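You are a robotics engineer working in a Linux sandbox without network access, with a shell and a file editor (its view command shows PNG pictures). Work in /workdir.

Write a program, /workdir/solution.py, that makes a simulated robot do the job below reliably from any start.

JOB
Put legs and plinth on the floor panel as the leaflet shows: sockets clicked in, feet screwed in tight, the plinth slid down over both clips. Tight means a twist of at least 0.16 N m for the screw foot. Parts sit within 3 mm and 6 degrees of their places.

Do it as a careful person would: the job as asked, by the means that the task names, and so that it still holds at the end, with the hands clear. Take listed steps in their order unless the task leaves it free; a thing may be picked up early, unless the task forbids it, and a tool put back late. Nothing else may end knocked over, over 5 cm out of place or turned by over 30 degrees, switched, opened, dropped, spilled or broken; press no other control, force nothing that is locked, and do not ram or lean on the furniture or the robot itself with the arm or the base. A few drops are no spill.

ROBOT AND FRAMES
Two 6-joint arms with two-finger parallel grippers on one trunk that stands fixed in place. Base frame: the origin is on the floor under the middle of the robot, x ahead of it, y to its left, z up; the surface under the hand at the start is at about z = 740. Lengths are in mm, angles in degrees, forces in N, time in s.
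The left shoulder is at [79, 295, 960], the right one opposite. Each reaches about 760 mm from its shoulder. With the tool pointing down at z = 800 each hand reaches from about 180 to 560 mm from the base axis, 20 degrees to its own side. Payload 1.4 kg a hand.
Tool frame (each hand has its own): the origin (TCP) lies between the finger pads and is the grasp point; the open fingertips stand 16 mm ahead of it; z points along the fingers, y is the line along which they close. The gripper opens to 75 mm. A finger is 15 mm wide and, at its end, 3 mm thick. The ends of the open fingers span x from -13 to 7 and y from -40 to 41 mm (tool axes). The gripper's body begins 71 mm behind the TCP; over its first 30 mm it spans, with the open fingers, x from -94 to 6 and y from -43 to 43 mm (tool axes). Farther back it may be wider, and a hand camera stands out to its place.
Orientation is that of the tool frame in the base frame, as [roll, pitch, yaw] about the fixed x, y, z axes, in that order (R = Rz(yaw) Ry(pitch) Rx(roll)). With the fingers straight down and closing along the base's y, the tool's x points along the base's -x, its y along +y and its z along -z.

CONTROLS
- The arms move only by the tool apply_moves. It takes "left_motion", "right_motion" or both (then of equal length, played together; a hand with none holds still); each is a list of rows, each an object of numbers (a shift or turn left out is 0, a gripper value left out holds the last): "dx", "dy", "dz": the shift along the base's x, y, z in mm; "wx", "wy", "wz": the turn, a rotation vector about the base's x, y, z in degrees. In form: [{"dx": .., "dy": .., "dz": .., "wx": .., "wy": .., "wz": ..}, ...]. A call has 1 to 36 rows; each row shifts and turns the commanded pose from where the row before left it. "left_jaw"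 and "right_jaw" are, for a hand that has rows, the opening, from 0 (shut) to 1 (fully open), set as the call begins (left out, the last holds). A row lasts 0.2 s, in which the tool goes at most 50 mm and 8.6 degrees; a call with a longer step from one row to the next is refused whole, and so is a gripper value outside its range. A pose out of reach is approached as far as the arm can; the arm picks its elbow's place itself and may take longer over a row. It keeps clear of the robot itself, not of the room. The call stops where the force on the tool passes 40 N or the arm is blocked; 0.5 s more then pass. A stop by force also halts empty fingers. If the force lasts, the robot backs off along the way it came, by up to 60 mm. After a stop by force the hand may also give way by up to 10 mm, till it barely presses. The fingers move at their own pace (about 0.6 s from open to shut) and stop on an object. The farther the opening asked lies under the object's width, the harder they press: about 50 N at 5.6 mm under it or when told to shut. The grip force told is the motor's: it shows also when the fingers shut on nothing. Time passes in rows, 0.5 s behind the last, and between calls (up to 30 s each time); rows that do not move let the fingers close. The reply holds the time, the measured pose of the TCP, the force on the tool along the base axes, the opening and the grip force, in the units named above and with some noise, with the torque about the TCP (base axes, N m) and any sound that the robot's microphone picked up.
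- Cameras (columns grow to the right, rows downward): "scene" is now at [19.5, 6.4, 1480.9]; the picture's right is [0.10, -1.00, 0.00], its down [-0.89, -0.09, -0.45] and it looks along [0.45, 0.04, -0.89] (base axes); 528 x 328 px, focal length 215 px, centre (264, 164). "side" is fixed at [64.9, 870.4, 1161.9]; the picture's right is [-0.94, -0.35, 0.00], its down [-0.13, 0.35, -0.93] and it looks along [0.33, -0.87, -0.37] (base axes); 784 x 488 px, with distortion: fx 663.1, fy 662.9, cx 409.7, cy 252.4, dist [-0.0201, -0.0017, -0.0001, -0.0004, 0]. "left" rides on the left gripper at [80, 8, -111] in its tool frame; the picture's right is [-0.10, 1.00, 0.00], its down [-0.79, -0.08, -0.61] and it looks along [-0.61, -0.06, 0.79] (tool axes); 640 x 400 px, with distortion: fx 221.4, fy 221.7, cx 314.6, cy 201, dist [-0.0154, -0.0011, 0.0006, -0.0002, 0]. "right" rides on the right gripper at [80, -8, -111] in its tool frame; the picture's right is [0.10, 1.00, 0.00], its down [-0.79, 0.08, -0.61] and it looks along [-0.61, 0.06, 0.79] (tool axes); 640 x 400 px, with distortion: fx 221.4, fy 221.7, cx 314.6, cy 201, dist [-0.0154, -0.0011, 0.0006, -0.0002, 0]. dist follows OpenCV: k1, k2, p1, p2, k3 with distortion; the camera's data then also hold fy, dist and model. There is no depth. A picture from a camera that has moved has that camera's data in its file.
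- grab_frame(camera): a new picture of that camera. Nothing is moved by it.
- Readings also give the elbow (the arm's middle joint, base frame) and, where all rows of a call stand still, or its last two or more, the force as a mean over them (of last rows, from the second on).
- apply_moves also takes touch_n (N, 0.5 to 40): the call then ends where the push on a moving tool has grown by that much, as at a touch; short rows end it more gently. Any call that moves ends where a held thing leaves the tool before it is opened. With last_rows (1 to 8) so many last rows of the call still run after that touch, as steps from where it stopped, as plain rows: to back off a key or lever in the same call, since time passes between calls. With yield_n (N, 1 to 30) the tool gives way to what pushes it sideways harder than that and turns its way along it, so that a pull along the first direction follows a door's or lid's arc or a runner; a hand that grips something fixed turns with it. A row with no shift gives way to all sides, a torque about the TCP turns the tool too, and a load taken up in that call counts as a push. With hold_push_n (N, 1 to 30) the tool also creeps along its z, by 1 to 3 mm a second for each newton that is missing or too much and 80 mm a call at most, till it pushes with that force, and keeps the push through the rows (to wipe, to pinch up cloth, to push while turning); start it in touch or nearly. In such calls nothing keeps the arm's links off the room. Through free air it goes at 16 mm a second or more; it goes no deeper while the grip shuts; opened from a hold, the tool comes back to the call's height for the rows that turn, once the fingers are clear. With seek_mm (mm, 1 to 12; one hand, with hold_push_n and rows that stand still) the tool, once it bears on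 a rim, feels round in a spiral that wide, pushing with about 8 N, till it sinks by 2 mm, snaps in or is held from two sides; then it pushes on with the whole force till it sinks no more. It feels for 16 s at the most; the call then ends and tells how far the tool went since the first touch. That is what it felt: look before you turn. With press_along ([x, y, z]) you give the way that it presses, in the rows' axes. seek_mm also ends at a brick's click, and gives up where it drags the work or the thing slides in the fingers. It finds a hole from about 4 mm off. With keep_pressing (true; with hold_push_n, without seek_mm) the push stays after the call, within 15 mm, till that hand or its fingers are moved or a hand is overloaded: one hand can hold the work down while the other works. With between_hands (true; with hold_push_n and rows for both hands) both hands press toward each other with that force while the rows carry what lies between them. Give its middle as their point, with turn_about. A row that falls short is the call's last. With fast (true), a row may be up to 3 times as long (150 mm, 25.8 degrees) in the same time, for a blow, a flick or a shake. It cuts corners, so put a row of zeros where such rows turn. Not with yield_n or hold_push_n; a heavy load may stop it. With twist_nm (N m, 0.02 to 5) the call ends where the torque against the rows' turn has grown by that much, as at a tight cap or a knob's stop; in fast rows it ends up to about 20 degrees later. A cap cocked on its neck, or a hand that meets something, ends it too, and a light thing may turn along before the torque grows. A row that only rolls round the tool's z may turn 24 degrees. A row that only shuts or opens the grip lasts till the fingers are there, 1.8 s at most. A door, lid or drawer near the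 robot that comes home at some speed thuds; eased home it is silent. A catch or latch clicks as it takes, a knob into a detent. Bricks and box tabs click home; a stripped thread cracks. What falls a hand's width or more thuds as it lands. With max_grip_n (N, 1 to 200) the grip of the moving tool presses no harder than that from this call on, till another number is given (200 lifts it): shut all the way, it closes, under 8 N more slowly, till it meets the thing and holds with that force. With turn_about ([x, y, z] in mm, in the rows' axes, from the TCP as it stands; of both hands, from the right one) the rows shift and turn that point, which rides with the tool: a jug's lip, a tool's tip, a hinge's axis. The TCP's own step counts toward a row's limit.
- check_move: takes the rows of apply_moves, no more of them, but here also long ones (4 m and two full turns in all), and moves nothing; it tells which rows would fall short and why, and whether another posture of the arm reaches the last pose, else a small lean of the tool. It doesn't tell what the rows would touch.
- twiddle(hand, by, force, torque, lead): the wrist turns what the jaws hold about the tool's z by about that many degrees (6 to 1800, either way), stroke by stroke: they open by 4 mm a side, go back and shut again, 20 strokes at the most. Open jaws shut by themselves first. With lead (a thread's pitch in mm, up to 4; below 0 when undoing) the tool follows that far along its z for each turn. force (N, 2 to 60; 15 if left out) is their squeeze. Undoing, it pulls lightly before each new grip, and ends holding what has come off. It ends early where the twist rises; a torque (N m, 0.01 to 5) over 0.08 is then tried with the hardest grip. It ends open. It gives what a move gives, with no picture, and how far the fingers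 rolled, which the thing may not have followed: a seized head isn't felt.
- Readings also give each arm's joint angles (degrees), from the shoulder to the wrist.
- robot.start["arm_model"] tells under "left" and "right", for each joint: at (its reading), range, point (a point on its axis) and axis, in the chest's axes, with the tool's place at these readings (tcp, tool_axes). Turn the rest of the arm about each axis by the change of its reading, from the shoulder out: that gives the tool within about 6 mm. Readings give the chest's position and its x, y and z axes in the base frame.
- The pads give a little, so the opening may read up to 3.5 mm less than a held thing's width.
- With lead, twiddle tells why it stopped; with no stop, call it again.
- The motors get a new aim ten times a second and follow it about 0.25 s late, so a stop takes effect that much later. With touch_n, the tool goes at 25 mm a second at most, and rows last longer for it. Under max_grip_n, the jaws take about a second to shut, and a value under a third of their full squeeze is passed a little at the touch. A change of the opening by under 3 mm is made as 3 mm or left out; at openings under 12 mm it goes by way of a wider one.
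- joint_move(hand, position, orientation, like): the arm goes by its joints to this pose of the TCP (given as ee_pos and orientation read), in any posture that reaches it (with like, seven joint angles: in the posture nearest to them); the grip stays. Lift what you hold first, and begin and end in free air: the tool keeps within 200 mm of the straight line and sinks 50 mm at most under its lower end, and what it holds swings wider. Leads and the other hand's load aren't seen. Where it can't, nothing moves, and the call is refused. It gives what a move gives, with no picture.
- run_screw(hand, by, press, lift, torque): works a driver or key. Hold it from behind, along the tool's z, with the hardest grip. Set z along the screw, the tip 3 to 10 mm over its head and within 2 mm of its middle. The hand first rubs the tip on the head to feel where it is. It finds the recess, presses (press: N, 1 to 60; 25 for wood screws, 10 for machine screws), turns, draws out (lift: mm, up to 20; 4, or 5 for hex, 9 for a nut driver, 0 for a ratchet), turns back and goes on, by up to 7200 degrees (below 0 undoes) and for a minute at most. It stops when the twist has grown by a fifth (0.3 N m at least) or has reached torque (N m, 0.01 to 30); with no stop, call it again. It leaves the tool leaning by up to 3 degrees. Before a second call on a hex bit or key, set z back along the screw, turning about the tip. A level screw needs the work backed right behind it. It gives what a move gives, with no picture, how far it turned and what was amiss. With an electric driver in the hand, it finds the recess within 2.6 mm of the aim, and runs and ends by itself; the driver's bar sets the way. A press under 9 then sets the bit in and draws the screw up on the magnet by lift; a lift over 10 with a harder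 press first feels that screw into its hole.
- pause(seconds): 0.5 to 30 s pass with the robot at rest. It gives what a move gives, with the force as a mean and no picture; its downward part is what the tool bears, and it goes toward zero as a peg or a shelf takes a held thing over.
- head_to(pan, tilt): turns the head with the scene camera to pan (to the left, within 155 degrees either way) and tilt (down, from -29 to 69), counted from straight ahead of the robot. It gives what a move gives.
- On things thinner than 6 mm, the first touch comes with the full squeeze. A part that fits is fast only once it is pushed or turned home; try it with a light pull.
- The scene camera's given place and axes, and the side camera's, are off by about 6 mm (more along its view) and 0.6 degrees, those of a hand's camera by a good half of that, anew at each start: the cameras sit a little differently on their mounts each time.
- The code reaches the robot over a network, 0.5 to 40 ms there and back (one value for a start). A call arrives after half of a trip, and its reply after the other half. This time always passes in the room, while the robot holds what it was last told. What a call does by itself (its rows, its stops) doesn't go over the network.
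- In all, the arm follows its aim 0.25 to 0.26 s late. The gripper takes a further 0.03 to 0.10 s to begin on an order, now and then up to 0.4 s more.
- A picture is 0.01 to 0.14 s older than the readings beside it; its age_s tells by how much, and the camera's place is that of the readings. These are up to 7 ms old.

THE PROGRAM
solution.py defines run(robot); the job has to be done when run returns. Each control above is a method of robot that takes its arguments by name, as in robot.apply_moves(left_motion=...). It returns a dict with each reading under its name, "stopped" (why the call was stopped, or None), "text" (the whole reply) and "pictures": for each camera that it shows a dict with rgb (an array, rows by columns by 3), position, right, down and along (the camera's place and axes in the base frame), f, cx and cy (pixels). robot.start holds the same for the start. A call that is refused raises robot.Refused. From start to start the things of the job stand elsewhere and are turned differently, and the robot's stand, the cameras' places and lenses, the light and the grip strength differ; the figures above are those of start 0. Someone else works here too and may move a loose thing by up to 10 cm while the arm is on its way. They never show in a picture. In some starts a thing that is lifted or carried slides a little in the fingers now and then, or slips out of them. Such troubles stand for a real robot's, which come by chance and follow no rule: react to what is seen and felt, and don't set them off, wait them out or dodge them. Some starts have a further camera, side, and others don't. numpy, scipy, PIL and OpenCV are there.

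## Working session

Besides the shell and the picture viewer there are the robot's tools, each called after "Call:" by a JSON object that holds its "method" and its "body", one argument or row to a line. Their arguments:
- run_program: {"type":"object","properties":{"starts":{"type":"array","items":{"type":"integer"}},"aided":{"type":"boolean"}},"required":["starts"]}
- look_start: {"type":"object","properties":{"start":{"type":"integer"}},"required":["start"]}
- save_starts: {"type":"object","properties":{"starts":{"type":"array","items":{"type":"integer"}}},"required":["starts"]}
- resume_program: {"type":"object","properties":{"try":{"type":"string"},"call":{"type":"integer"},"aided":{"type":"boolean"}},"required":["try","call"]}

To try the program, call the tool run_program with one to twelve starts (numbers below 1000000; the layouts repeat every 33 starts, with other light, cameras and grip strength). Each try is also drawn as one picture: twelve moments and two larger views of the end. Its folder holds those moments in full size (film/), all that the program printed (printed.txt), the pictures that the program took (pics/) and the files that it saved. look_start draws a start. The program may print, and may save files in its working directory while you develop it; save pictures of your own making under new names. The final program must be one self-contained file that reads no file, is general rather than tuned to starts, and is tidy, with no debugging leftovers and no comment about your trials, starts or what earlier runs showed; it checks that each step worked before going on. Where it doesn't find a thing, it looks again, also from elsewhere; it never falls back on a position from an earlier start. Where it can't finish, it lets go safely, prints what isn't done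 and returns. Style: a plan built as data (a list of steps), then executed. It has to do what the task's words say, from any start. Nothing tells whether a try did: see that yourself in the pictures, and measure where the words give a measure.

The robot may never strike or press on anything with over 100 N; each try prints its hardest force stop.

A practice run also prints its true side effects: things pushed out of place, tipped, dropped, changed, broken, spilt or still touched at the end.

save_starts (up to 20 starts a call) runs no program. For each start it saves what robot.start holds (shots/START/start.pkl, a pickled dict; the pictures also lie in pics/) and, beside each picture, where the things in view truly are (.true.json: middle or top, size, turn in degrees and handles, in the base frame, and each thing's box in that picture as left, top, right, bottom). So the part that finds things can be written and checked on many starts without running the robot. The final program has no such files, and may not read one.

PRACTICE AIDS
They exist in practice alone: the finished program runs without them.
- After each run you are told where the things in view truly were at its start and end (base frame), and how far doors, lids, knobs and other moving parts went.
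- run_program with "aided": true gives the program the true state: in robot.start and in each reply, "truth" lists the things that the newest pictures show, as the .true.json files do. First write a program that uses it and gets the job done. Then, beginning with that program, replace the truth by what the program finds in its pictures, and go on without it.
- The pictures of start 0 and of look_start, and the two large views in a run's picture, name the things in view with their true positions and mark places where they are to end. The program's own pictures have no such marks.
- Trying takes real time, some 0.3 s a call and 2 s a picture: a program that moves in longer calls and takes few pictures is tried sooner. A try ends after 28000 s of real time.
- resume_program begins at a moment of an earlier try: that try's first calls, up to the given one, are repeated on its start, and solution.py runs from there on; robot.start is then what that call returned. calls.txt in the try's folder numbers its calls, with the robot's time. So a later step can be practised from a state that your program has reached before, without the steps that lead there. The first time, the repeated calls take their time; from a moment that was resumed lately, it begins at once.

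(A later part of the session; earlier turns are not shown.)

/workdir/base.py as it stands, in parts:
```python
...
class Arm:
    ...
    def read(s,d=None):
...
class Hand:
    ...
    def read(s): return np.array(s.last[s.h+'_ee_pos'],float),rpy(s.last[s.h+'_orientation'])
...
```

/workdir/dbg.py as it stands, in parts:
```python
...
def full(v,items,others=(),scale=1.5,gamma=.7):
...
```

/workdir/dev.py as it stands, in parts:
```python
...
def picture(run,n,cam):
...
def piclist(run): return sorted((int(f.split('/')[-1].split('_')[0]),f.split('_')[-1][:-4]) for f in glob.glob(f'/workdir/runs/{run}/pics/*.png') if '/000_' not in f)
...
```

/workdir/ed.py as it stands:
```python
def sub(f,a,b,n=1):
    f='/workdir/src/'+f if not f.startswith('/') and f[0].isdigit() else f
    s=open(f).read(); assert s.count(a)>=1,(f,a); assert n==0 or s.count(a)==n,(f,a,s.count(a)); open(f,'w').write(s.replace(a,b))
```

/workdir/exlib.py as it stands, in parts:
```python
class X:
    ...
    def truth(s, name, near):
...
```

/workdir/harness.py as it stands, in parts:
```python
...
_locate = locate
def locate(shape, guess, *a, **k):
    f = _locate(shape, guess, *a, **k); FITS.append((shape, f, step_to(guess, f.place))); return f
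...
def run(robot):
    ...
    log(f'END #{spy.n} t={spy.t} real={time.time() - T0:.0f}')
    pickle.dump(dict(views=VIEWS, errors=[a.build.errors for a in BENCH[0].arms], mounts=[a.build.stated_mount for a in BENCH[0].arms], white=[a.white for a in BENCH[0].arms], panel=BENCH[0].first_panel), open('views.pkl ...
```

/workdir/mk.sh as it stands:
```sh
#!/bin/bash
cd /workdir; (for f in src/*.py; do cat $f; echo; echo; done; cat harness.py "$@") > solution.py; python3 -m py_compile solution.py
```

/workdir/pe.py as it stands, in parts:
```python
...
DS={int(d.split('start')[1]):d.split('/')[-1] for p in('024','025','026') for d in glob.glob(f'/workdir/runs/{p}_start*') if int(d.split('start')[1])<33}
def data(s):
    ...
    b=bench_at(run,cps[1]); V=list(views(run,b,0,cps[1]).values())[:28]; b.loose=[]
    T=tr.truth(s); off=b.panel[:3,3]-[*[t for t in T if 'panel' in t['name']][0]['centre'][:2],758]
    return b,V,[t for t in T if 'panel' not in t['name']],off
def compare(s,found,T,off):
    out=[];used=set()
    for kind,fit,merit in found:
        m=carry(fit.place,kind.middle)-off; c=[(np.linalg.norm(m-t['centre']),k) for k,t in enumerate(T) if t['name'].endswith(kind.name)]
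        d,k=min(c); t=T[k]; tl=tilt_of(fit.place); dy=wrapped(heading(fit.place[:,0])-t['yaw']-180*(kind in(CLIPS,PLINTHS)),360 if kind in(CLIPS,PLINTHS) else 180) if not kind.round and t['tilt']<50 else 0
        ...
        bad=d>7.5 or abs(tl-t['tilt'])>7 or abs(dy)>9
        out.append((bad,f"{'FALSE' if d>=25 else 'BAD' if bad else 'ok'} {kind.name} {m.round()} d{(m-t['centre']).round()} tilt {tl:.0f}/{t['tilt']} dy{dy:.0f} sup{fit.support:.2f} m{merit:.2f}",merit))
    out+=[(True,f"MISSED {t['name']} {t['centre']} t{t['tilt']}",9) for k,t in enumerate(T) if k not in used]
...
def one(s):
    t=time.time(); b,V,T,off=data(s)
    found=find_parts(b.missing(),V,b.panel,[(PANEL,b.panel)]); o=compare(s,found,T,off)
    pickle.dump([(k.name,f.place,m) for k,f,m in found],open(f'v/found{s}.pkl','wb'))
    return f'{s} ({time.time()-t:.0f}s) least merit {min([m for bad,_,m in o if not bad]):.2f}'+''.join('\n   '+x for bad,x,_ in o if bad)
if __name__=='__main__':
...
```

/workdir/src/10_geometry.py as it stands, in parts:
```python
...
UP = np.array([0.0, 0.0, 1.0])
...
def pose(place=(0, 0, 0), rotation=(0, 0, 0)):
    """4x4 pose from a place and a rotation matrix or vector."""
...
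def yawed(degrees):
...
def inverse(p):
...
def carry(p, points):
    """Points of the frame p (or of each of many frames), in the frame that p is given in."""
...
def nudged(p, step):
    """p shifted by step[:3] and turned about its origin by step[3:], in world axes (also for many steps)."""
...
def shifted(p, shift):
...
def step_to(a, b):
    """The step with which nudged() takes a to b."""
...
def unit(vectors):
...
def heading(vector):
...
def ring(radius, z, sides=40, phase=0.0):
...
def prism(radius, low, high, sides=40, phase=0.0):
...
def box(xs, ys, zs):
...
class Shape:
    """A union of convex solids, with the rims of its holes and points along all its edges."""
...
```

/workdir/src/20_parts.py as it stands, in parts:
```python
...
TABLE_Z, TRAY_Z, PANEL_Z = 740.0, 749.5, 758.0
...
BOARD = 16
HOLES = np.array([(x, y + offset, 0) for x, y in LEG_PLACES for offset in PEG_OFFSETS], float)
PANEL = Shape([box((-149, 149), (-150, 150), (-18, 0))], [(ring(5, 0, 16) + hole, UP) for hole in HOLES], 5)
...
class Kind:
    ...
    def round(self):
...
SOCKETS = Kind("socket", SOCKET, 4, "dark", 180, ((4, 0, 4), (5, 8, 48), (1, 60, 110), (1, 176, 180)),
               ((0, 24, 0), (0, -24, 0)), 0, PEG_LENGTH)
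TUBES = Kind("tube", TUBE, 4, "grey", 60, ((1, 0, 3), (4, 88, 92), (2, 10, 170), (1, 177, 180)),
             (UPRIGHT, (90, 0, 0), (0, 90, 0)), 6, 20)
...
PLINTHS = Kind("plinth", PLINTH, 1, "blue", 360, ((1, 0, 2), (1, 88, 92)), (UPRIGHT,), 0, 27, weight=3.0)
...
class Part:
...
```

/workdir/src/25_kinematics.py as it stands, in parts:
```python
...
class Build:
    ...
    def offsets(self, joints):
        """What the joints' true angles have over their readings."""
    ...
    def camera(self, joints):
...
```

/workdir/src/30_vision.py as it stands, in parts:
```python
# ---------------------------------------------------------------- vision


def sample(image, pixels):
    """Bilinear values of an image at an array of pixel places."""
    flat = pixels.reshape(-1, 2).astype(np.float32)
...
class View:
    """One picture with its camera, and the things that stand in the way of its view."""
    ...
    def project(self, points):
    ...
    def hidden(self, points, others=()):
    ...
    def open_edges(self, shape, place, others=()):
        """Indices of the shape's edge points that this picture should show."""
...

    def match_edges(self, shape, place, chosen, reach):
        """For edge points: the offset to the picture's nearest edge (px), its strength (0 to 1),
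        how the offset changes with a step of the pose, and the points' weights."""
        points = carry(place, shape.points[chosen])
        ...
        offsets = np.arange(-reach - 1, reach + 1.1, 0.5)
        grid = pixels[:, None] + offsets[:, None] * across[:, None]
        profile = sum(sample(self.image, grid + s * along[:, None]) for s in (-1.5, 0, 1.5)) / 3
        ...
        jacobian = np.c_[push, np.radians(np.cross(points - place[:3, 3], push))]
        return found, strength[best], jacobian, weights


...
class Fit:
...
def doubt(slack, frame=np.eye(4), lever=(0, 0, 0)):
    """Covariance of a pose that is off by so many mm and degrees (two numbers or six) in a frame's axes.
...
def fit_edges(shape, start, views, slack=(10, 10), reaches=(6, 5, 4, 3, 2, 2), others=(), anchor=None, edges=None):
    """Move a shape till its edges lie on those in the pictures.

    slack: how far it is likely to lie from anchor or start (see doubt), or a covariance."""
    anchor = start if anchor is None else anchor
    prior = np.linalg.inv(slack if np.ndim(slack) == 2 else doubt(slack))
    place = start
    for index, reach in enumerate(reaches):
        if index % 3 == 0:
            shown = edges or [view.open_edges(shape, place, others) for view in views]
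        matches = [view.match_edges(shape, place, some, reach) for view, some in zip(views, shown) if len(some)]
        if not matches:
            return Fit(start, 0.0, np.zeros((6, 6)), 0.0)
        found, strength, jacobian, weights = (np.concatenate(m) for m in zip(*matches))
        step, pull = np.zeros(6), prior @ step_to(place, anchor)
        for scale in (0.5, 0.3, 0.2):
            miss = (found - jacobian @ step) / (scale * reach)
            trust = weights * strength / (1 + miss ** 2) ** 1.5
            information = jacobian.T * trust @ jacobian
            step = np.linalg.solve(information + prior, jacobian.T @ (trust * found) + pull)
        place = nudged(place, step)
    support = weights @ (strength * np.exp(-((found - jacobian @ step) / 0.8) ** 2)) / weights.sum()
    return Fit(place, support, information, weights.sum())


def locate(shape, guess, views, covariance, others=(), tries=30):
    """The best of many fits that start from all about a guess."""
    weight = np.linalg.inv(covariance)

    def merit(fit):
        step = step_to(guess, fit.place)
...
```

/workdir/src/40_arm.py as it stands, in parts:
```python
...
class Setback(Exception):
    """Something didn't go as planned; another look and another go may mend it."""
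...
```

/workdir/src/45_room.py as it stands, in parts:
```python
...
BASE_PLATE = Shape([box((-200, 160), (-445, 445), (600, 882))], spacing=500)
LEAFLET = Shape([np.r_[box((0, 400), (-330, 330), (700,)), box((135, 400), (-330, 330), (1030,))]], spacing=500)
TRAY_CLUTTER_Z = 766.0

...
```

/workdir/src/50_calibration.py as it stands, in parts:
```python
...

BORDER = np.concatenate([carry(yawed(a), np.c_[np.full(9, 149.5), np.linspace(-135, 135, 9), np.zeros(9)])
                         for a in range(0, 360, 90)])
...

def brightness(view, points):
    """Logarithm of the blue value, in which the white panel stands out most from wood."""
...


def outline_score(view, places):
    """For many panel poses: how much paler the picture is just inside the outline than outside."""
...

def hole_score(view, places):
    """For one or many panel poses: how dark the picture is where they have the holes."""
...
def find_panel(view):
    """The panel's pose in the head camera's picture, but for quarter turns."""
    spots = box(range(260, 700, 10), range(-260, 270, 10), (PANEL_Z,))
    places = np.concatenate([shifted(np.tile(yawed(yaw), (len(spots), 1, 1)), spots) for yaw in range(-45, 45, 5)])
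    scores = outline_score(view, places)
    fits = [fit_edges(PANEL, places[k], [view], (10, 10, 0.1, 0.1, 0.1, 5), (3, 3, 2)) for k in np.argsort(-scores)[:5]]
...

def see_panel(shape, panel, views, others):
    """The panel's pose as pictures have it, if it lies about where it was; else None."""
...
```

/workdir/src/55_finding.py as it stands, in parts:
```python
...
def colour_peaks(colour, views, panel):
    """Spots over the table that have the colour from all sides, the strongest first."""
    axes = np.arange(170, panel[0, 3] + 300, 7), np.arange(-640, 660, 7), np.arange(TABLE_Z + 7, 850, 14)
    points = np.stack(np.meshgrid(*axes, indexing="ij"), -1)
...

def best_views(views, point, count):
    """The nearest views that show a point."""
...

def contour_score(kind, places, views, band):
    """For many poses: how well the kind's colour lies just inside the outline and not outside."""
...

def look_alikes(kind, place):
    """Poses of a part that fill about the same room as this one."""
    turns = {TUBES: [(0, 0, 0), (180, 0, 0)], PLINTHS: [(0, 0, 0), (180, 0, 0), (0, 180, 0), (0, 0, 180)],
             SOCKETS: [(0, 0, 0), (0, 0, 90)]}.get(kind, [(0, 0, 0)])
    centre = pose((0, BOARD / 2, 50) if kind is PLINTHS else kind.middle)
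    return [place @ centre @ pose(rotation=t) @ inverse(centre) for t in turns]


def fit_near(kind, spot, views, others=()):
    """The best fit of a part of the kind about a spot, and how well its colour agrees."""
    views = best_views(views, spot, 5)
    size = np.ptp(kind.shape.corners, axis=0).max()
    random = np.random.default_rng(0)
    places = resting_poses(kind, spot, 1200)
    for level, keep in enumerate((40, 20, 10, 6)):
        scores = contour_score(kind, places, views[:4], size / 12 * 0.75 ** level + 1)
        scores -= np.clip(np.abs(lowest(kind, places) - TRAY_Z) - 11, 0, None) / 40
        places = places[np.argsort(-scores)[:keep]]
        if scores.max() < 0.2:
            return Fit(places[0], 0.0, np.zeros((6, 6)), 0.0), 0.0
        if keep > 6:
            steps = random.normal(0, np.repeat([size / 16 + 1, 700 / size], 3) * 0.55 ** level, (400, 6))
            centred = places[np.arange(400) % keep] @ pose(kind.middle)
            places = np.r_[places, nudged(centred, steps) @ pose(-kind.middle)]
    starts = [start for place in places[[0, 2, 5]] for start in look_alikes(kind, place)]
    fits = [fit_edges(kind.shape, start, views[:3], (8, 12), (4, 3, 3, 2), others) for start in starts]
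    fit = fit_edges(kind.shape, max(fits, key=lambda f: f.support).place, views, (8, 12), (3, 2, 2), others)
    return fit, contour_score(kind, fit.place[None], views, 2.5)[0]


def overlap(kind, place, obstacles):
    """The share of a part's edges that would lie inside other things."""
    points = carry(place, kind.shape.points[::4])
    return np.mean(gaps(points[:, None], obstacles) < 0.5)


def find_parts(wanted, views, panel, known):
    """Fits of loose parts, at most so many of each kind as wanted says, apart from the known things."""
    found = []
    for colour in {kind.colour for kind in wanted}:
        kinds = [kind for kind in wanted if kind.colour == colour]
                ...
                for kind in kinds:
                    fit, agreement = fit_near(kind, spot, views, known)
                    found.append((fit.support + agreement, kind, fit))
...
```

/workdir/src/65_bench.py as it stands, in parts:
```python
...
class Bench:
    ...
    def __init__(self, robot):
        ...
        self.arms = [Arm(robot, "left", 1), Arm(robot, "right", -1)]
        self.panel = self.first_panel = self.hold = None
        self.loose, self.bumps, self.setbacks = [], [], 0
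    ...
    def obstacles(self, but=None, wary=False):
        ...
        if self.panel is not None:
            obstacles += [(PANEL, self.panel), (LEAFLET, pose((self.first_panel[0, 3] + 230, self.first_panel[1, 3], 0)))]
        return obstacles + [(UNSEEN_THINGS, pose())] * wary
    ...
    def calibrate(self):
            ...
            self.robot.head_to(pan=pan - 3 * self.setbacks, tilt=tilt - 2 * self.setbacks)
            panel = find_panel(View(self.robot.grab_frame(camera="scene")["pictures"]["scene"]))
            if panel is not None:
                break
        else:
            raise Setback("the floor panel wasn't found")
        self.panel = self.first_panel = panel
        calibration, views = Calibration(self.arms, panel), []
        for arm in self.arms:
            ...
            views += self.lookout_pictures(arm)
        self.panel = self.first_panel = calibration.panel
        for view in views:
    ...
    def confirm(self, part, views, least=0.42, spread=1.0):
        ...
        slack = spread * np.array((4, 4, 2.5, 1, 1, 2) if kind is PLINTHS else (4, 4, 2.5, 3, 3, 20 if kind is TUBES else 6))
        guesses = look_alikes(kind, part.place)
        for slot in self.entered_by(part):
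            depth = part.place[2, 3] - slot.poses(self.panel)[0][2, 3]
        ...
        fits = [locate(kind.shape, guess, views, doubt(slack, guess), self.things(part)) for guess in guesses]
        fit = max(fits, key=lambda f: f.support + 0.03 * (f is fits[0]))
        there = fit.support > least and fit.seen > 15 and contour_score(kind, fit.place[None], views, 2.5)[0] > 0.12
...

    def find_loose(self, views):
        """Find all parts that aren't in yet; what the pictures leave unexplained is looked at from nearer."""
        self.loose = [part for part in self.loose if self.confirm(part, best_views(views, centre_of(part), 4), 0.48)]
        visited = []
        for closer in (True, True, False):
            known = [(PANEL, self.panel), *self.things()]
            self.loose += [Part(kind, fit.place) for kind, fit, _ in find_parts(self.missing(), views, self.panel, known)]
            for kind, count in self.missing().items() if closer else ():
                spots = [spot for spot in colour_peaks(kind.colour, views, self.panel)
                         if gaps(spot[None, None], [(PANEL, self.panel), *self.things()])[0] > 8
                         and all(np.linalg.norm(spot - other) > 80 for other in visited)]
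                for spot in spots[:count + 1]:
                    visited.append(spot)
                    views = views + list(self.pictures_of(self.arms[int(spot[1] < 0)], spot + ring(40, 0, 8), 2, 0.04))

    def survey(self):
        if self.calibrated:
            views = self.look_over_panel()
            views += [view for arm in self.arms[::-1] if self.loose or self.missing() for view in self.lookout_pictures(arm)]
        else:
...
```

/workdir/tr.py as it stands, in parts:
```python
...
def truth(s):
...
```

```bash
cd /workdir && python3 - <<'E'
from ed import sub
# per-view shifts
sub('30_vision.py','''    def match_edges(self, shape, place, chosen, reach):
        """For edge points: the offset to the picture's nearest edge (px), its strength (0 to 1),
        how the offset changes with a step of the pose, and the points' weights."""''','''    def match_edges(self, shape, place, chosen, reach, shift):
        """For edge points, drawn with a shift (px): the offset to the picture's nearest edge, its strength (0 to 1),
        how the offset changes with a step of the pose and with the shift, and the points' weights."""''')
sub('30_vision.py',"grid = pixels[:, None] + offsets[:, None] * across[:, None]","grid = (pixels + shift)[:, None] + offsets[:, None] * across[:, None]")
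sub('30_vision.py',"        return found, strength[best], jacobian, weights\n","        return found, strength[best], jacobian, across, weights\n")
s=open('src/30_vision.py').read()
a=s.index("    anchor = start if anchor is None else anchor"); b=s.index("def locate(")
s=s[:a]+'''    anchor = start if anchor is None else anchor
    prior = np.eye(6 + 2 * len(views)) / (VIEW_SLACK if len(views) > 1 else 0.01) ** 2
    prior[:6, :6] = np.linalg.inv(slack if np.ndim(slack) == 2 else doubt(slack))
    place, shifts = start, np.zeros((len(views), 2))
    for index, reach in enumerate(reaches):
        if index % 3 == 0:
            shown = edges or [view.open_edges(shape, place, others) for view in views]
        matches = [view.match_edges(shape, place, some, reach, shift)
                   for view, some, shift in zip(views, shown, shifts) if len(some)]
        if not matches:
            return Fit(start, 0.0, np.zeros((6, 6)), 0.0)
        found, strength, jacobian, across, weights = (np.concatenate(m) for m in zip(*matches))
        owners = np.repeat(np.eye(len(views)), [len(some) for some in shown], axis=0)
        jacobian = np.c_[jacobian, (owners[..., None] * across[:, None]).reshape(len(found), -1)]
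        step, pull = np.zeros(len(prior)), prior @ np.r_[step_to(place, anchor), -shifts.ravel()]
        for scale in (0.5, 0.3, 0.2):
            miss = (found - jacobian @ step) / (scale * reach)
            trust = weights * strength / (1 + miss ** 2) ** 1.5
            information = jacobian.T * trust @ jacobian
            step = np.linalg.solve(information + prior, jacobian.T @ (trust * found) + pull)
        place, shifts = nudged(place, step[:6]), shifts + step[6:].reshape(-1, 2)
    support = weights @ (strength * np.exp(-((found - jacobian @ step) / 0.8) ** 2)) / weights.sum()
    return Fit(place, support, information[:6, :6], weights.sum())


'''+s[b:]
s=s.replace('''# ---------------------------------------------------------------- vision

''','''# ---------------------------------------------------------------- vision

VIEW_SLACK = 1.0  # px by which pictures from different postures are likely to disagree

''')
open('src/30_vision.py','w').write(s)
# leaflet
sub('45_room.py','''LEAFLET = Shape([np.r_[box((0, 400), (-330, 330), (700,)), box((135, 400), (-330, 330), (1030,))]], spacing=500)
''','''LEAFLET = Shape([np.r_[box((-12, 200), (-227, 227), (0,)), box((153, 200), (-227, 227), (270,))]], spacing=500)
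''')
s=open('src/50_calibration.py').read()
a=s.index("BORDER = np"); b=s.index("def brightness")
s=s[:a]+'''
def outline_of(*corners):
    """Points along the sides of a rectangle, and the directions that lead out of it there."""
    a, b = np.array(corners, float), np.roll(corners, 1, axis=0)
    points = np.concatenate([a + (b - a) * share for share in np.linspace(0.05, 0.95, 9)])
    return points, np.tile(unit((a + b) / 2 - a.mean(0)), (9, 1))


PANEL_OUTLINE = outline_of((149.5, 149.5, 0), (-149.5, 149.5, 0), (-149.5, -149.5, 0), (149.5, -149.5, 0))
LEAFLET_OUTLINE = outline_of((0, 215, 0), (0, -215, 0), (165, -215, 262), (165, 215, 262))
PANEL_MARKS = np.r_[HOLES, PANEL_OUTLINE[0].reshape(9, 4, 3)[::2].reshape(-1, 3)]


'''+s[b:]
a=s.index("def outline_score"); b=s.index("def hole_score")
s=s[:a]+'''def outline_score(view, places, outline=PANEL_OUTLINE):
    """For many poses of a white board: how much paler the picture is just inside the outline than outside."""
    border, outward = outline
    outside = brightness(view, carry(places, border + 20 * outward))
    score = 0
    for inset in (4, 14):
        contrast = brightness(view, carry(places, border - inset * outward)) - outside
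        score = score + np.nan_to_num(np.clip(contrast, -0.1, 0.2)).mean(-1) / 0.4
    return score


def level_poses(xs, ys, z, yaws):
    spots = box(xs, ys, (z,))
    return np.concatenate([shifted(np.tile(yawed(yaw), (len(spots), 1, 1)), spots) for yaw in yaws])


'''+s[b:]
s=s.replace('''    spots = box(range(260, 700, 10), range(-260, 270, 10), (PANEL_Z,))
    places = np.concatenate([shifted(np.tile(yawed(yaw), (len(spots), 1, 1)), spots) for yaw in range(-45, 45, 5)])
''','''    places = level_poses(range(260, 700, 10), range(-260, 270, 10), PANEL_Z, range(-45, 45, 5))
''')
s=s.replace('''def see_panel(''','''def find_leaflet(view, panel):
    """The pose of the leaflet, which stands behind the panel, in the head camera's picture."""
    x, y, _ = panel[:3, 3]
    places = level_poses(x + np.arange(190, 500, 8), y + np.arange(-260, 261, 8), TABLE_Z, range(-30, 31, 3))
    scores = outline_score(view, places, LEAFLET_OUTLINE)
    return places[scores > scores.max() - 0.02].mean(0) if scores.max() > 0.3 else None


def see_panel(''',1)
open('src/50_calibration.py','w').write(s)
sub('50_calibration.py','''    scores = outline_score(view, places, LEAFLET_OUTLINE)
    return places[scores > scores.max() - 0.02].mean(0) if scores.max() > 0.3 else None''','''    scores = outline_score(view, places, LEAFLET_OUTLINE)
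    return places[scores.argmax()] if scores.max() > 0.3 else None''')
sub('65_bench.py',"self.panel = self.first_panel = self.hold = None","self.panel = self.leaflet = self.hold = None")
sub('65_bench.py','''            obstacles += [(PANEL, self.panel), (LEAFLET, pose((self.first_panel[0, 3] + 230, self.first_panel[1, 3], 0)))]''','''            obstacles += [(PANEL, self.panel), (LEAFLET, self.leaflet)]''')
sub('65_bench.py','''            panel = find_panel(View(self.robot.grab_frame(camera="scene")["pictures"]["scene"]))
            if panel is not None:
                break
        else:
            raise Setback("the floor panel wasn't found")
        self.panel = self.first_panel = panel
''','''            view = View(self.robot.grab_frame(camera="scene")["pictures"]["scene"])
            panel = find_panel(view)
            leaflet = None if panel is None else find_leaflet(view, panel)
            if leaflet is not None:
                break
        if panel is None:
            raise Setback("the floor panel wasn't found")
        self.panel = panel
        self.leaflet = pose((panel[0, 3] + 280, panel[1, 3], TABLE_Z)) if leaflet is None else leaflet
''')
sub('65_bench.py',"self.panel = self.first_panel = calibration.panel","self.panel = calibration.panel")
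sub('65_bench.py',"known = [(PANEL, self.panel), *self.things()]\n","known = [(LEAFLET, self.leaflet), *self.things()]\n")
sub('65_bench.py',"if gaps(spot[None, None], [(PANEL, self.panel), *self.things()])[0] > 8","if gaps(spot[None, None], [(LEAFLET, self.leaflet), *self.things()])[0] > 8")
sub('55_finding.py',"fit, agreement = fit_near(kind, spot, views, known)","fit, agreement = fit_near(kind, spot, views, [(PANEL, panel), *known])")
sub('55_finding.py',"panel[0, 3] + 300","panel[0, 3] + 340")
sub('harness.py',", panel=BENCH[0].first_panel)",")")
sub('pe.py',"    T=tr.truth(s); off=","    b.leaflet=find_leaflet(View(picture(run,[n for n,c in piclist(run) if c=='scene'][0],'scene')),b.panel)\n    T=tr.truth(s); off=")
sub('pe.py',"[(PANEL,b.panel)]); o=","[(LEAFLET,b.leaflet)]); o=")
sub('pe.py',"m=carry(fit.place,kind.middle)-off;","m=carry(fit.place,kind.middle)-off-(10*UP*(kind is PLINTHS and fit.place[2,1]<-.9));")
E
cat > q3.py <<'E'
from pe import *
ims=[]
for s in sorted(DS):
    n=[n for n,c in piclist(DS[s]) if c=='scene'][0]; v=View(picture(DS[s],n,'scene')); p=find_panel(v); t=time.time(); L=find_leaflet(v,p)
    print(s,L[:2,3].round(),round(heading(L[:,0])),outline_score(v,L[None],LEAFLET_OUTLINE).round(2),round(time.time()-t,1),end='; ')
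    im=v.image[...,::-1].astype(np.uint8).copy()
    for q in v.project(carry(L,LEAFLET_OUTLINE[0])): cv2.circle(im,tuple(q.round().astype(int)),1,(0,0,255),-1)
    ims.append(im[:140,130:400])
mos(ims,6)
E
python3 q3.py; python3 pe.py > v/pe.txt 2>&1; cat v/pe.txt
```

```text
0 [699.  27.] 3 [0.96] 0.9; 1 [735. -13.] 12 [0.69] 0.9; 2 [788. -52.] 3 [0.58] 0.9; 3 [830. 121.] -9 [0.59] 0.7; 4 [773. 115.] -3 [0.77] 0.9; 5 [817.  -7.] 15 [0.97] 0.9; 6 [851. -63.] 12 [0.83] 0.9; 7 [742.   6.] 18 [0.78] 1.0; 8 [711. 126.] 6 [0.96] 0.9; 9 [850. 166.] 9 [0.62] 1.0; 10 [842.   1.] -12 [0.84] 1.0; 11 [786. -22.] -18 [0.57] 0.9; 12 [ 694. -119.] -9 [0.82] 0.9; 13 [751.   3.] 6 [0.81] 0.8; 14 [676.  18.] 18 [0.96] 0.9; 15 [785. -85.] -6 [0.62] 0.8; 16 [722. -82.] -12 [0.68] 0.8; 17 [798.  32.] 6 [0.94] 0.9; 19 [ 798. -101.] -3 [0.63] 0.8; 20 [823. 114.] -6 [0.81] 0.8; 23 [801. -50.] 12 [0.97] 0.8; 24 [719.  41.] 0 [0.66] 1.0; 28 [784.  34.] -6 [0.73] 0.9; 29 [659.  57.] 6 [0.78] 0.9; 30 [819. -28.] -3 [0.85] 0.8; 32 [729.   4.] -9 [0.62] 0.9; 0 (44s) least merit 0.84
1 (44s) least merit 1.01
   BAD plinth [ 393. -412.  799.] d[-17.  -9.  -0.] tilt 180/0 dy0 sup0.57 m0.95
2 (42s) least merit 1.01
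   BAD plinth [ 421. -405.  797.] d[11. -2. -2.] tilt 0/0 dy0 sup0.50 m0.79
3 (46s) least merit 0.97
   BAD socket [342. 479. 764.] d[-2.  1. -3.] tilt 11/23 dy-0 sup0.40 m1.03
   BAD plinth [ 456. -363.  799.] d[ -4. -10.  -0.] tilt 180/0 dy0 sup0.61 m0.90
4 (34s) least merit 0.82
   BAD plinth [ 440. -500.  741.] d[  2.   0. -11.] tilt 90/90 dy0 sup0.64 m1.10
5 (44s) least merit 1.04
   BAD plinth [ 472. -413.  798.] d[ 12. -10.  -1.] tilt 1/0 dy-180 sup0.58 m0.86
6 (45s) least merit 0.97
   BAD clip [ 718. -229.  749.] d[-4.  1.  2.] tilt 7/0 dy-19 sup0.45 m0.84
   BAD plinth [ 514. -413.  796.] d[11. -0. -3.] tilt 1/0 dy0 sup0.53 m0.84
   BAD foot [ 495. -318.  773.] d[-2.  1.  2.] tilt 15/0 dy0 sup0.30 m0.78
7 (39s) least merit 0.91
   BAD plinth [ 432. -460.  741.] d[  0.  -1. -11.] tilt 90/90 dy0 sup0.65 m1.07
8 (38s) least merit 0.81
9 (41s) least merit 0.86
   BAD clip [ 657. -266.  766.] d[-13.  -0.  13.] tilt 36/17 dy79 sup0.45 m0.86
   BAD foot [ 494. -288.  774.] d[-3.  0.  4.] tilt 16/3 dy0 sup0.30 m0.75
10 (42s) least merit 0.98
   FALSE plinth [ 470. -364.  797.] d[-40. -11.  -2.] tilt 0/0 dy-180 sup0.65 m0.90
   MISSED short plinth [510.0, -353.0, 799.0] t0
11 (30s) least merit 1.00
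   BAD clip [ 532. -291.  756.] d[-1. -0. -0.] tilt 9/0 dy3 sup0.45 m0.81
12 (39s) least merit 0.86
13 (39s) least merit 0.88
   BAD plinth [ 412. -360.  798.] d[ 2. -7. -1.] tilt 180/0 dy0 sup0.56 m0.82
14 (33s) least merit 0.95
15 (42s) least merit 0.89
   BAD clip [ 539. -313.  756.] d[-2.  2.  0.] tilt 9/0 dy-2 sup0.50 m0.95
16 (35s) least merit 0.91
   BAD plinth [ 367. -496.  742.] d[ -2.   0. -10.] tilt 90/90 dy0 sup0.71 m1.06
   BAD clip [ 495. -294.  759.] d[-4.  3.  3.] tilt 16/0 dy-30 sup0.31 m0.73
   MISSED leg tube [384.0, 238.0, 795.0] t0
   MISSED leg tube [456.0, 233.0, 795.0] t0
17 (43s) least merit 0.81
   BAD socket [476. 371. 767.] d[ 2. -0.  0.] tilt 15/23 dy-0 sup0.36 m0.90
   BAD clip [ 705. -188.  750.] d[-6.  2.  3.] tilt 9/0 dy-32 sup0.45 m0.86
19 (44s) least merit 0.73
   BAD tube [600. 212. 799.] d[ 6. -1.  5.] tilt 169/3 dy0 sup0.29 m0.74
20 (33s) least merit 0.91
   MISSED leg tube [424.0, 272.0, 795.0] t0
23 (39s) least merit 0.88
   MISSED leg socket [616.0, 355.0, 763.0] t11
24 (35s) least merit 0.81
28 (38s) least merit 0.95
29 (37s) least merit 1.05
   BAD plinth [ 356. -363.  798.] d[ -4. -10.  -1.] tilt 0/0 dy179 sup0.55 m0.93
30 (37s) least merit 1.02
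   BAD plinth [ 461. -373.  797.] d[ 2.  7. -2.] tilt 0/0 dy180 sup0.52 m0.94
32 (39s) least merit 1.00
```

View /workdir/v/a.png

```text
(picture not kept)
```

```bash
cd /workdir && python3 - <<'E'
from ed import sub
s=open('src/55_finding.py').read()
a=s.index("def best_views("); b=s.index("def contour_score")
s=s[:a]+'''def best_views(kind, views, point, others=()):
    """The nearest views that show what lies about a point."""
    reach, count = (90, 9) if kind is PLINTHS else (18, 5)
    around = point + prism(reach, -8, 8, 5)
    merits = [np.mean(colour_at(view, "free", around)[1] * ~view.hidden(around, others)) ** 1.5
              / np.linalg.norm(view.camera[:3, 3] - point) for view in views]
    return [views[k] for k in np.argsort(merits)[::-1][:count] if merits[k] > 0]


'''+s[b:]
a=s.index("def look_alikes(")
s=s[:a]+'''def look_alikes(kind, place):
    """Poses of a part that fill about the same room as this one."""
    turns = {TUBES: [(180, 0, 0)], PLINTHS: [(180, 0, 0), (0, 180, 0), (0, 0, 180)], SOCKETS: [(0, 0, 90)]}.get(kind, [])
    centre = pose((0, BOARD / 2, 50) if kind is PLINTHS else kind.middle)
    return [place, *(place @ centre @ pose(rotation=t) @ inverse(centre) for t in turns)]


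def rail_evidence(place, views, others):
    """Above zero if the plinth's dark rails show where this pose has them, below if blue board does."""
    rails = box((-115, -95, 95, 115), (-7,), (27, 36, 45))
    total, weight = 0.0, 2.0
    for view in views:
        frontal = unit(view.camera[:3, 3] - carry(place, rails)) @ -place[:3, 1]
        (on, free), (beside, also_free) = (colour_at(view, "blue", carry(place, points)) for points in
                                           (rails, rails * (0.62, 0, 1)))
        trust = np.maximum(frontal - 0.15, 0) * free * also_free * beside * ~view.hidden(carry(place, rails), others)
        total, weight = total + trust @ (beside - on - 0.25), weight + trust.sum()
    return total / weight


def likeness(kind, fit, views, others):
    """What tells look-alikes apart."""
    return fit.support + (rail_evidence(fit.place, views, others) - 0.1 * (fit.place[2, 2] < -0.5) if kind is PLINTHS else 0)


def fit_near(kind, spot, views, others):
    """The best fit of a part of the kind about a spot, and its merit by edges and colour."""
    views = best_views(kind, views, spot, others)
    size = np.ptp(kind.shape.corners, axis=0).max()
    random = np.random.default_rng(0)
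    places = resting_poses(kind, spot, 1200)
    for level, keep in enumerate((40, 20, 10, 6)):
        scores = contour_score(kind, places, views, size / 12 * 0.75 ** level + 1)
        scores -= np.clip(np.abs(lowest(kind, places) - TRAY_Z) - 11, 0, None) / 40
        places = places[np.argsort(-scores)[:keep]]
        if scores.max() < 0.2:
            return places[0], 0.0
        if keep > 6:
            steps = random.normal(0, np.repeat([size / 16 + 1, 700 / size], 3) * 0.55 ** level, (400, 6))
            centred = places[np.arange(400) % keep] @ pose(kind.middle)
            places = np.r_[places, nudged(centred, steps) @ pose(-kind.middle)]

    def fitted(starts, reaches):
        fits = [fit_edges(kind.shape, start, views, (8, 12), reaches, others) for start in starts]
        return max(fits, key=lambda fit: likeness(kind, fit, views, others))

    fit = fitted([start for place in places[[0, 2, 5]] for start in look_alikes(kind, place)], (4, 3, 3))
    if kind is PLINTHS:
        fit = fitted([fit.place @ pose((x, 0, 0)) for x in range(-40, 41, 8)], (4, 3, 2))
        fit = fitted(look_alikes(kind, fit.place), (3, 2, 2))
    fit = fitted([fit.place], (3, 2, 2))
    return fit.place, fit.support + contour_score(kind, fit.place[None], views, 3)[0]


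def overlap(kind, place, obstacles):
    """The share of a part's edges that would lie inside other things."""
    points = carry(place, kind.shape.points[::4])
    return np.mean(gaps(points[:, None], obstacles) < 0.5)


def find_parts(wanted, views, panel, known):
    """(merit, part) for loose parts apart from the known things, at most so many of each kind as wanted says."""
    found, sure = [], list(known)
    for colour in ("dark", "blue", "orange", "grey"):
        kinds = [kind for kind in wanted if kind.colour == colour]
        spots = (spot for spot in colour_peaks(colour, views, panel) if gaps(spot[None, None], sure)[0] > 3) if kinds else ()
        for spot in itertools.islice(spots, 2 * sum(wanted[kind] for kind in kinds) + 2):
            fits = [(kind, *fit_near(kind, spot, views, [(PANEL, panel), *sure])) for kind in kinds]
            found += [(merit, Part(kind, place)) for kind, place, merit in fits]
            kind, place, merit = max(fits, key=lambda fit: fit[2])
            sure += [(kind.shape, place)] * bool(merit > 1.05)
    chosen = []
    for merit, part in sorted(found, key=lambda entry: -entry[0]):
        taken = [*known, *((other.kind.shape, other.place) for _, other in chosen)]
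        needed = sum(other.kind is part.kind for _, other in chosen) < wanted[part.kind]
        if merit > 0.45 and needed and overlap(part.kind, part.place, taken) < 0.1:
            chosen.append((merit, part))
    return chosen
'''
open('src/55_finding.py','w').write(s)
s=open('src/65_bench.py').read()
a=s.index("    def find_loose("); b=s.index("    def survey(")
s=s[:a]+'''    def find_loose(self, views):
        """Find all parts that aren't in yet; what the pictures leave in doubt is looked at from nearer."""
        self.loose = [part for part in self.loose
                      if self.confirm(part, best_views(part.kind, views, centre_of(part), self.things(part)), 0.5)]
        visited = []
        for least, closer in ((0.97, True), (0.85, True), (0.7, False)):
            found = find_parts(self.missing(), views, self.panel, [(LEAFLET, self.leaflet), *self.things()])
            self.loose += [part for merit, part in found if merit > least]
            for kind, count in self.missing().items() if closer else ():
                spots = [centre_of(part) for merit, part in found if part.kind is kind and merit <= least]
                spots += colour_peaks(kind.colour, views, self.panel)
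                fresh = (spot for spot in spots if all(np.linalg.norm(spot - other) > 60 for other in visited)
                         and gaps(spot[None, None], [(LEAFLET, self.leaflet), *self.things()])[0] > 8)
                for spot in itertools.islice(fresh, count):
                    visited.append(spot)
                    marks = spot + ring(120 if kind is PLINTHS else 40, 0, 8)
                    views = views + list(self.pictures_of(self.arms[int(spot[1] < 0)], marks, 2, 0.04))

'''+s[b:]
open('src/65_bench.py','w').write(s)
sub('65_bench.py',"fit = max(fits, key=lambda f: f.support + 0.03 * (f is fits[0]))","fit = max(fits, key=lambda f: likeness(kind, f, views, self.things(part)) + favour * (f is fits[0]))")
sub('65_bench.py',"        guesses = look_alikes(kind, part.place)\n","        guesses, favour = look_alikes(kind, part.place), 0.2 if kind is PLINTHS else 0.03\n")
sub('pe.py',"    for kind,fit,merit in found:\n","    for merit,fit in found:\n        kind=fit.kind\n")
sub('pe.py',"sup{fit.support:.2f} ","")
sub('pe.py',"-(10*UP*(kind is PLINTHS and fit.place[2,1]<-.9))","+(10*UP*(kind is PLINTHS and fit.place[2,1]<-.9))")
sub('pe.py',"[(k.name,f.place,m) for k,f,m in found]","[(f.kind.name,f.place,m) for m,f in found]")
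sub('pe.py',"least merit {min([m for bad,_,m in o if not bad]):.2f}'","weak {np.array(sorted(m for bad,_,m in o if not bad and m<.97))}'")
E
timeout 570 python3 pe.py > v/pe.txt 2>&1; cat v/pe.txt
```

```text
0 (50s) weak [0.84]
1 (47s) weak [0.86]
2 (46s) weak [0.8]
3 (46s) weak [0.79]
   BAD clip [ 619. -247.  753.] d[ 0. -3. -1.] tilt 20/14 dy-22 m1.02
4 (52s) weak [0.91]
   BAD plinth [ 440. -500.  761.] d[ 2. -0.  9.] tilt 90/90 dy0 m0.91
5 (53s) weak [0.85]
   BAD clip [ 615. -316.  755.] d[ 3.  0. -1.] tilt 19/18 dy11 m1.12
6 (56s) weak [0.86]
7 (55s) weak []
   BAD plinth [ 429. -459.  760.] d[-3. -0.  8.] tilt 90/90 dy0 m1.03
   BAD socket [437. 349. 767.] d[0. 0. 0.] tilt 39/23 dy1 m0.77
8 (53s) weak [0.76]
   BAD clip [ 504. -104.  754.] d[-0.  1. -2.] tilt 1/0 dy11 m1.06
9 (47s) weak [0.8]
   BAD clip [ 664. -265.  757.] d[-6.  1.  4.] tilt 23/17 dy-34 m1.01
10 (53s) weak [0.9]
   BAD clip [ 722. -173.  747.] d[-1. -1.  0.] tilt 5/0 dy16 m0.97
   BAD socket [680. 348. 759.] d[-4. -0.  1.] tilt 24/23 dy-13 m0.95
   BAD socket [494. 382. 766.] d[-1. -1. -1.] tilt 23/23 dy-69 m0.88
11 (49s) weak [0.93 0.95]
12 (48s) weak [0.76]
13 (48s) weak [0.72 0.93]
14 (48s) weak [0.89]
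15 (46s) weak [0.85]
   BAD clip [ 539. -313.  756.] d[-2.  2. -0.] tilt 11/0 dy-2 m1.06
16 (49s) weak []
   BAD plinth [ 368. -496.  760.] d[-1. -0.  8.] tilt 90/90 dy0 m0.86
   FALSE tube [707. -32. 800.] d[ 163. -228.    6.] tilt 144/2 dy0 m0.59
   MISSED leg tube [384.0, 238.0, 795.0] t0
   MISSED leg tube [456.0, 233.0, 795.0] t0
17 (45s) weak [0.82 0.97]
   BAD clip [ 719. -182.  747.] d[8. 8. 0.] tilt 6/0 dy145 m0.85
19 (49s) weak [0.66 0.94]
20 (48s) weak [0.86]
   FALSE tube [807. 207. 765.] d[100. -85.   9.] tilt 88/90 dy0 m0.70
   MISSED leg tube [424.0, 272.0, 795.0] t0
23 (51s) weak [0.95]
   BAD clip [ 538. -214.  757.] d[1. 1. 1.] tilt 9/0 dy-2 m1.02
   BAD socket [613. 353. 767.] d[-3. -2.  4.] tilt 16/11 dy-13 m0.76
24 (53s) weak [0.84]
   BAD clip [ 609. -172.  757.] d[-10.  -1.  10.] tilt 28/0 dy-21 m0.86
```

```bash
cd /workdir && python3 - <<'E'
from ed import sub
sub('pe.py',"+(10*UP*(kind is PLINTHS and fit.place[2,1]<-.9))","")
E
cat > q1.py <<'E'
from pe import *
ims=[]
for s,c in ((16,(384,238,795)),(20,(424,272,795))):
    b,V,T,off=data(s); c=np.array(c)+off
    P=[p for p in colour_peaks('grey',V,b.panel) if gaps(p[None,None],[(LEAFLET,b.leaflet)])[0]>3]
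    print(s,b.arms[0].white,[(p-off).round().astype(int).tolist() for p in P])
    W=best_views(TUBES,V,c)[:3]
    ims+=[full(v,[],scale=.8,gamma=1) for v in W]+[cv2.resize(np.dstack([(colour_maps(v)['grey']*255).astype(np.uint8)]*3)[::-1,::-1],None,fx=.8,fy=.8) for v in W]
mos(ims,3)
E
python3 q1.py
```

```text
16 [234.6  229.56 226.02] [[729, -133, 803], [407, -308, 789], [729, -231, 845], [323, -315, 775], [666, -119, 845], [533, 196, 817], [442, 406, 775], [701, -56, 817], [687, -21, 831], [729, -42, 789], [470, -483, 761], [323, -231, 775], [407, -231, 775], [729, 42, 803], [449, 231, 817], [253, -490, 747], [379, 238, 817], [330, -539, 747], [512, 434, 775], [316, -448, 817], [491, 280, 775], [610, 336, 775], [512, -546, 747], [344, 315, 761], [379, 329, 761], [463, -546, 747]]
20 [217.22 223.97 224.15] [[374, -264, 775], [458, -173, 789], [318, 478, 761], [451, -264, 789], [374, -173, 775], [486, 268, 831], [416, 268, 831], [745, 149, 831], [766, 65, 831], [696, 289, 747], [773, 191, 817], [605, 457, 775], [773, -33, 845], [164, -390, 845], [164, 170, 831], [164, -12, 845], [164, -152, 845], [521, 345, 761], [164, -243, 845], [521, -509, 761], [493, -509, 761], [164, -285, 845], [409, -509, 747], [388, -418, 803], [381, 345, 761], [409, 359, 761], [395, 443, 775], [710, -460, 747], [689, -425, 761], [402, -460, 747]]
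```

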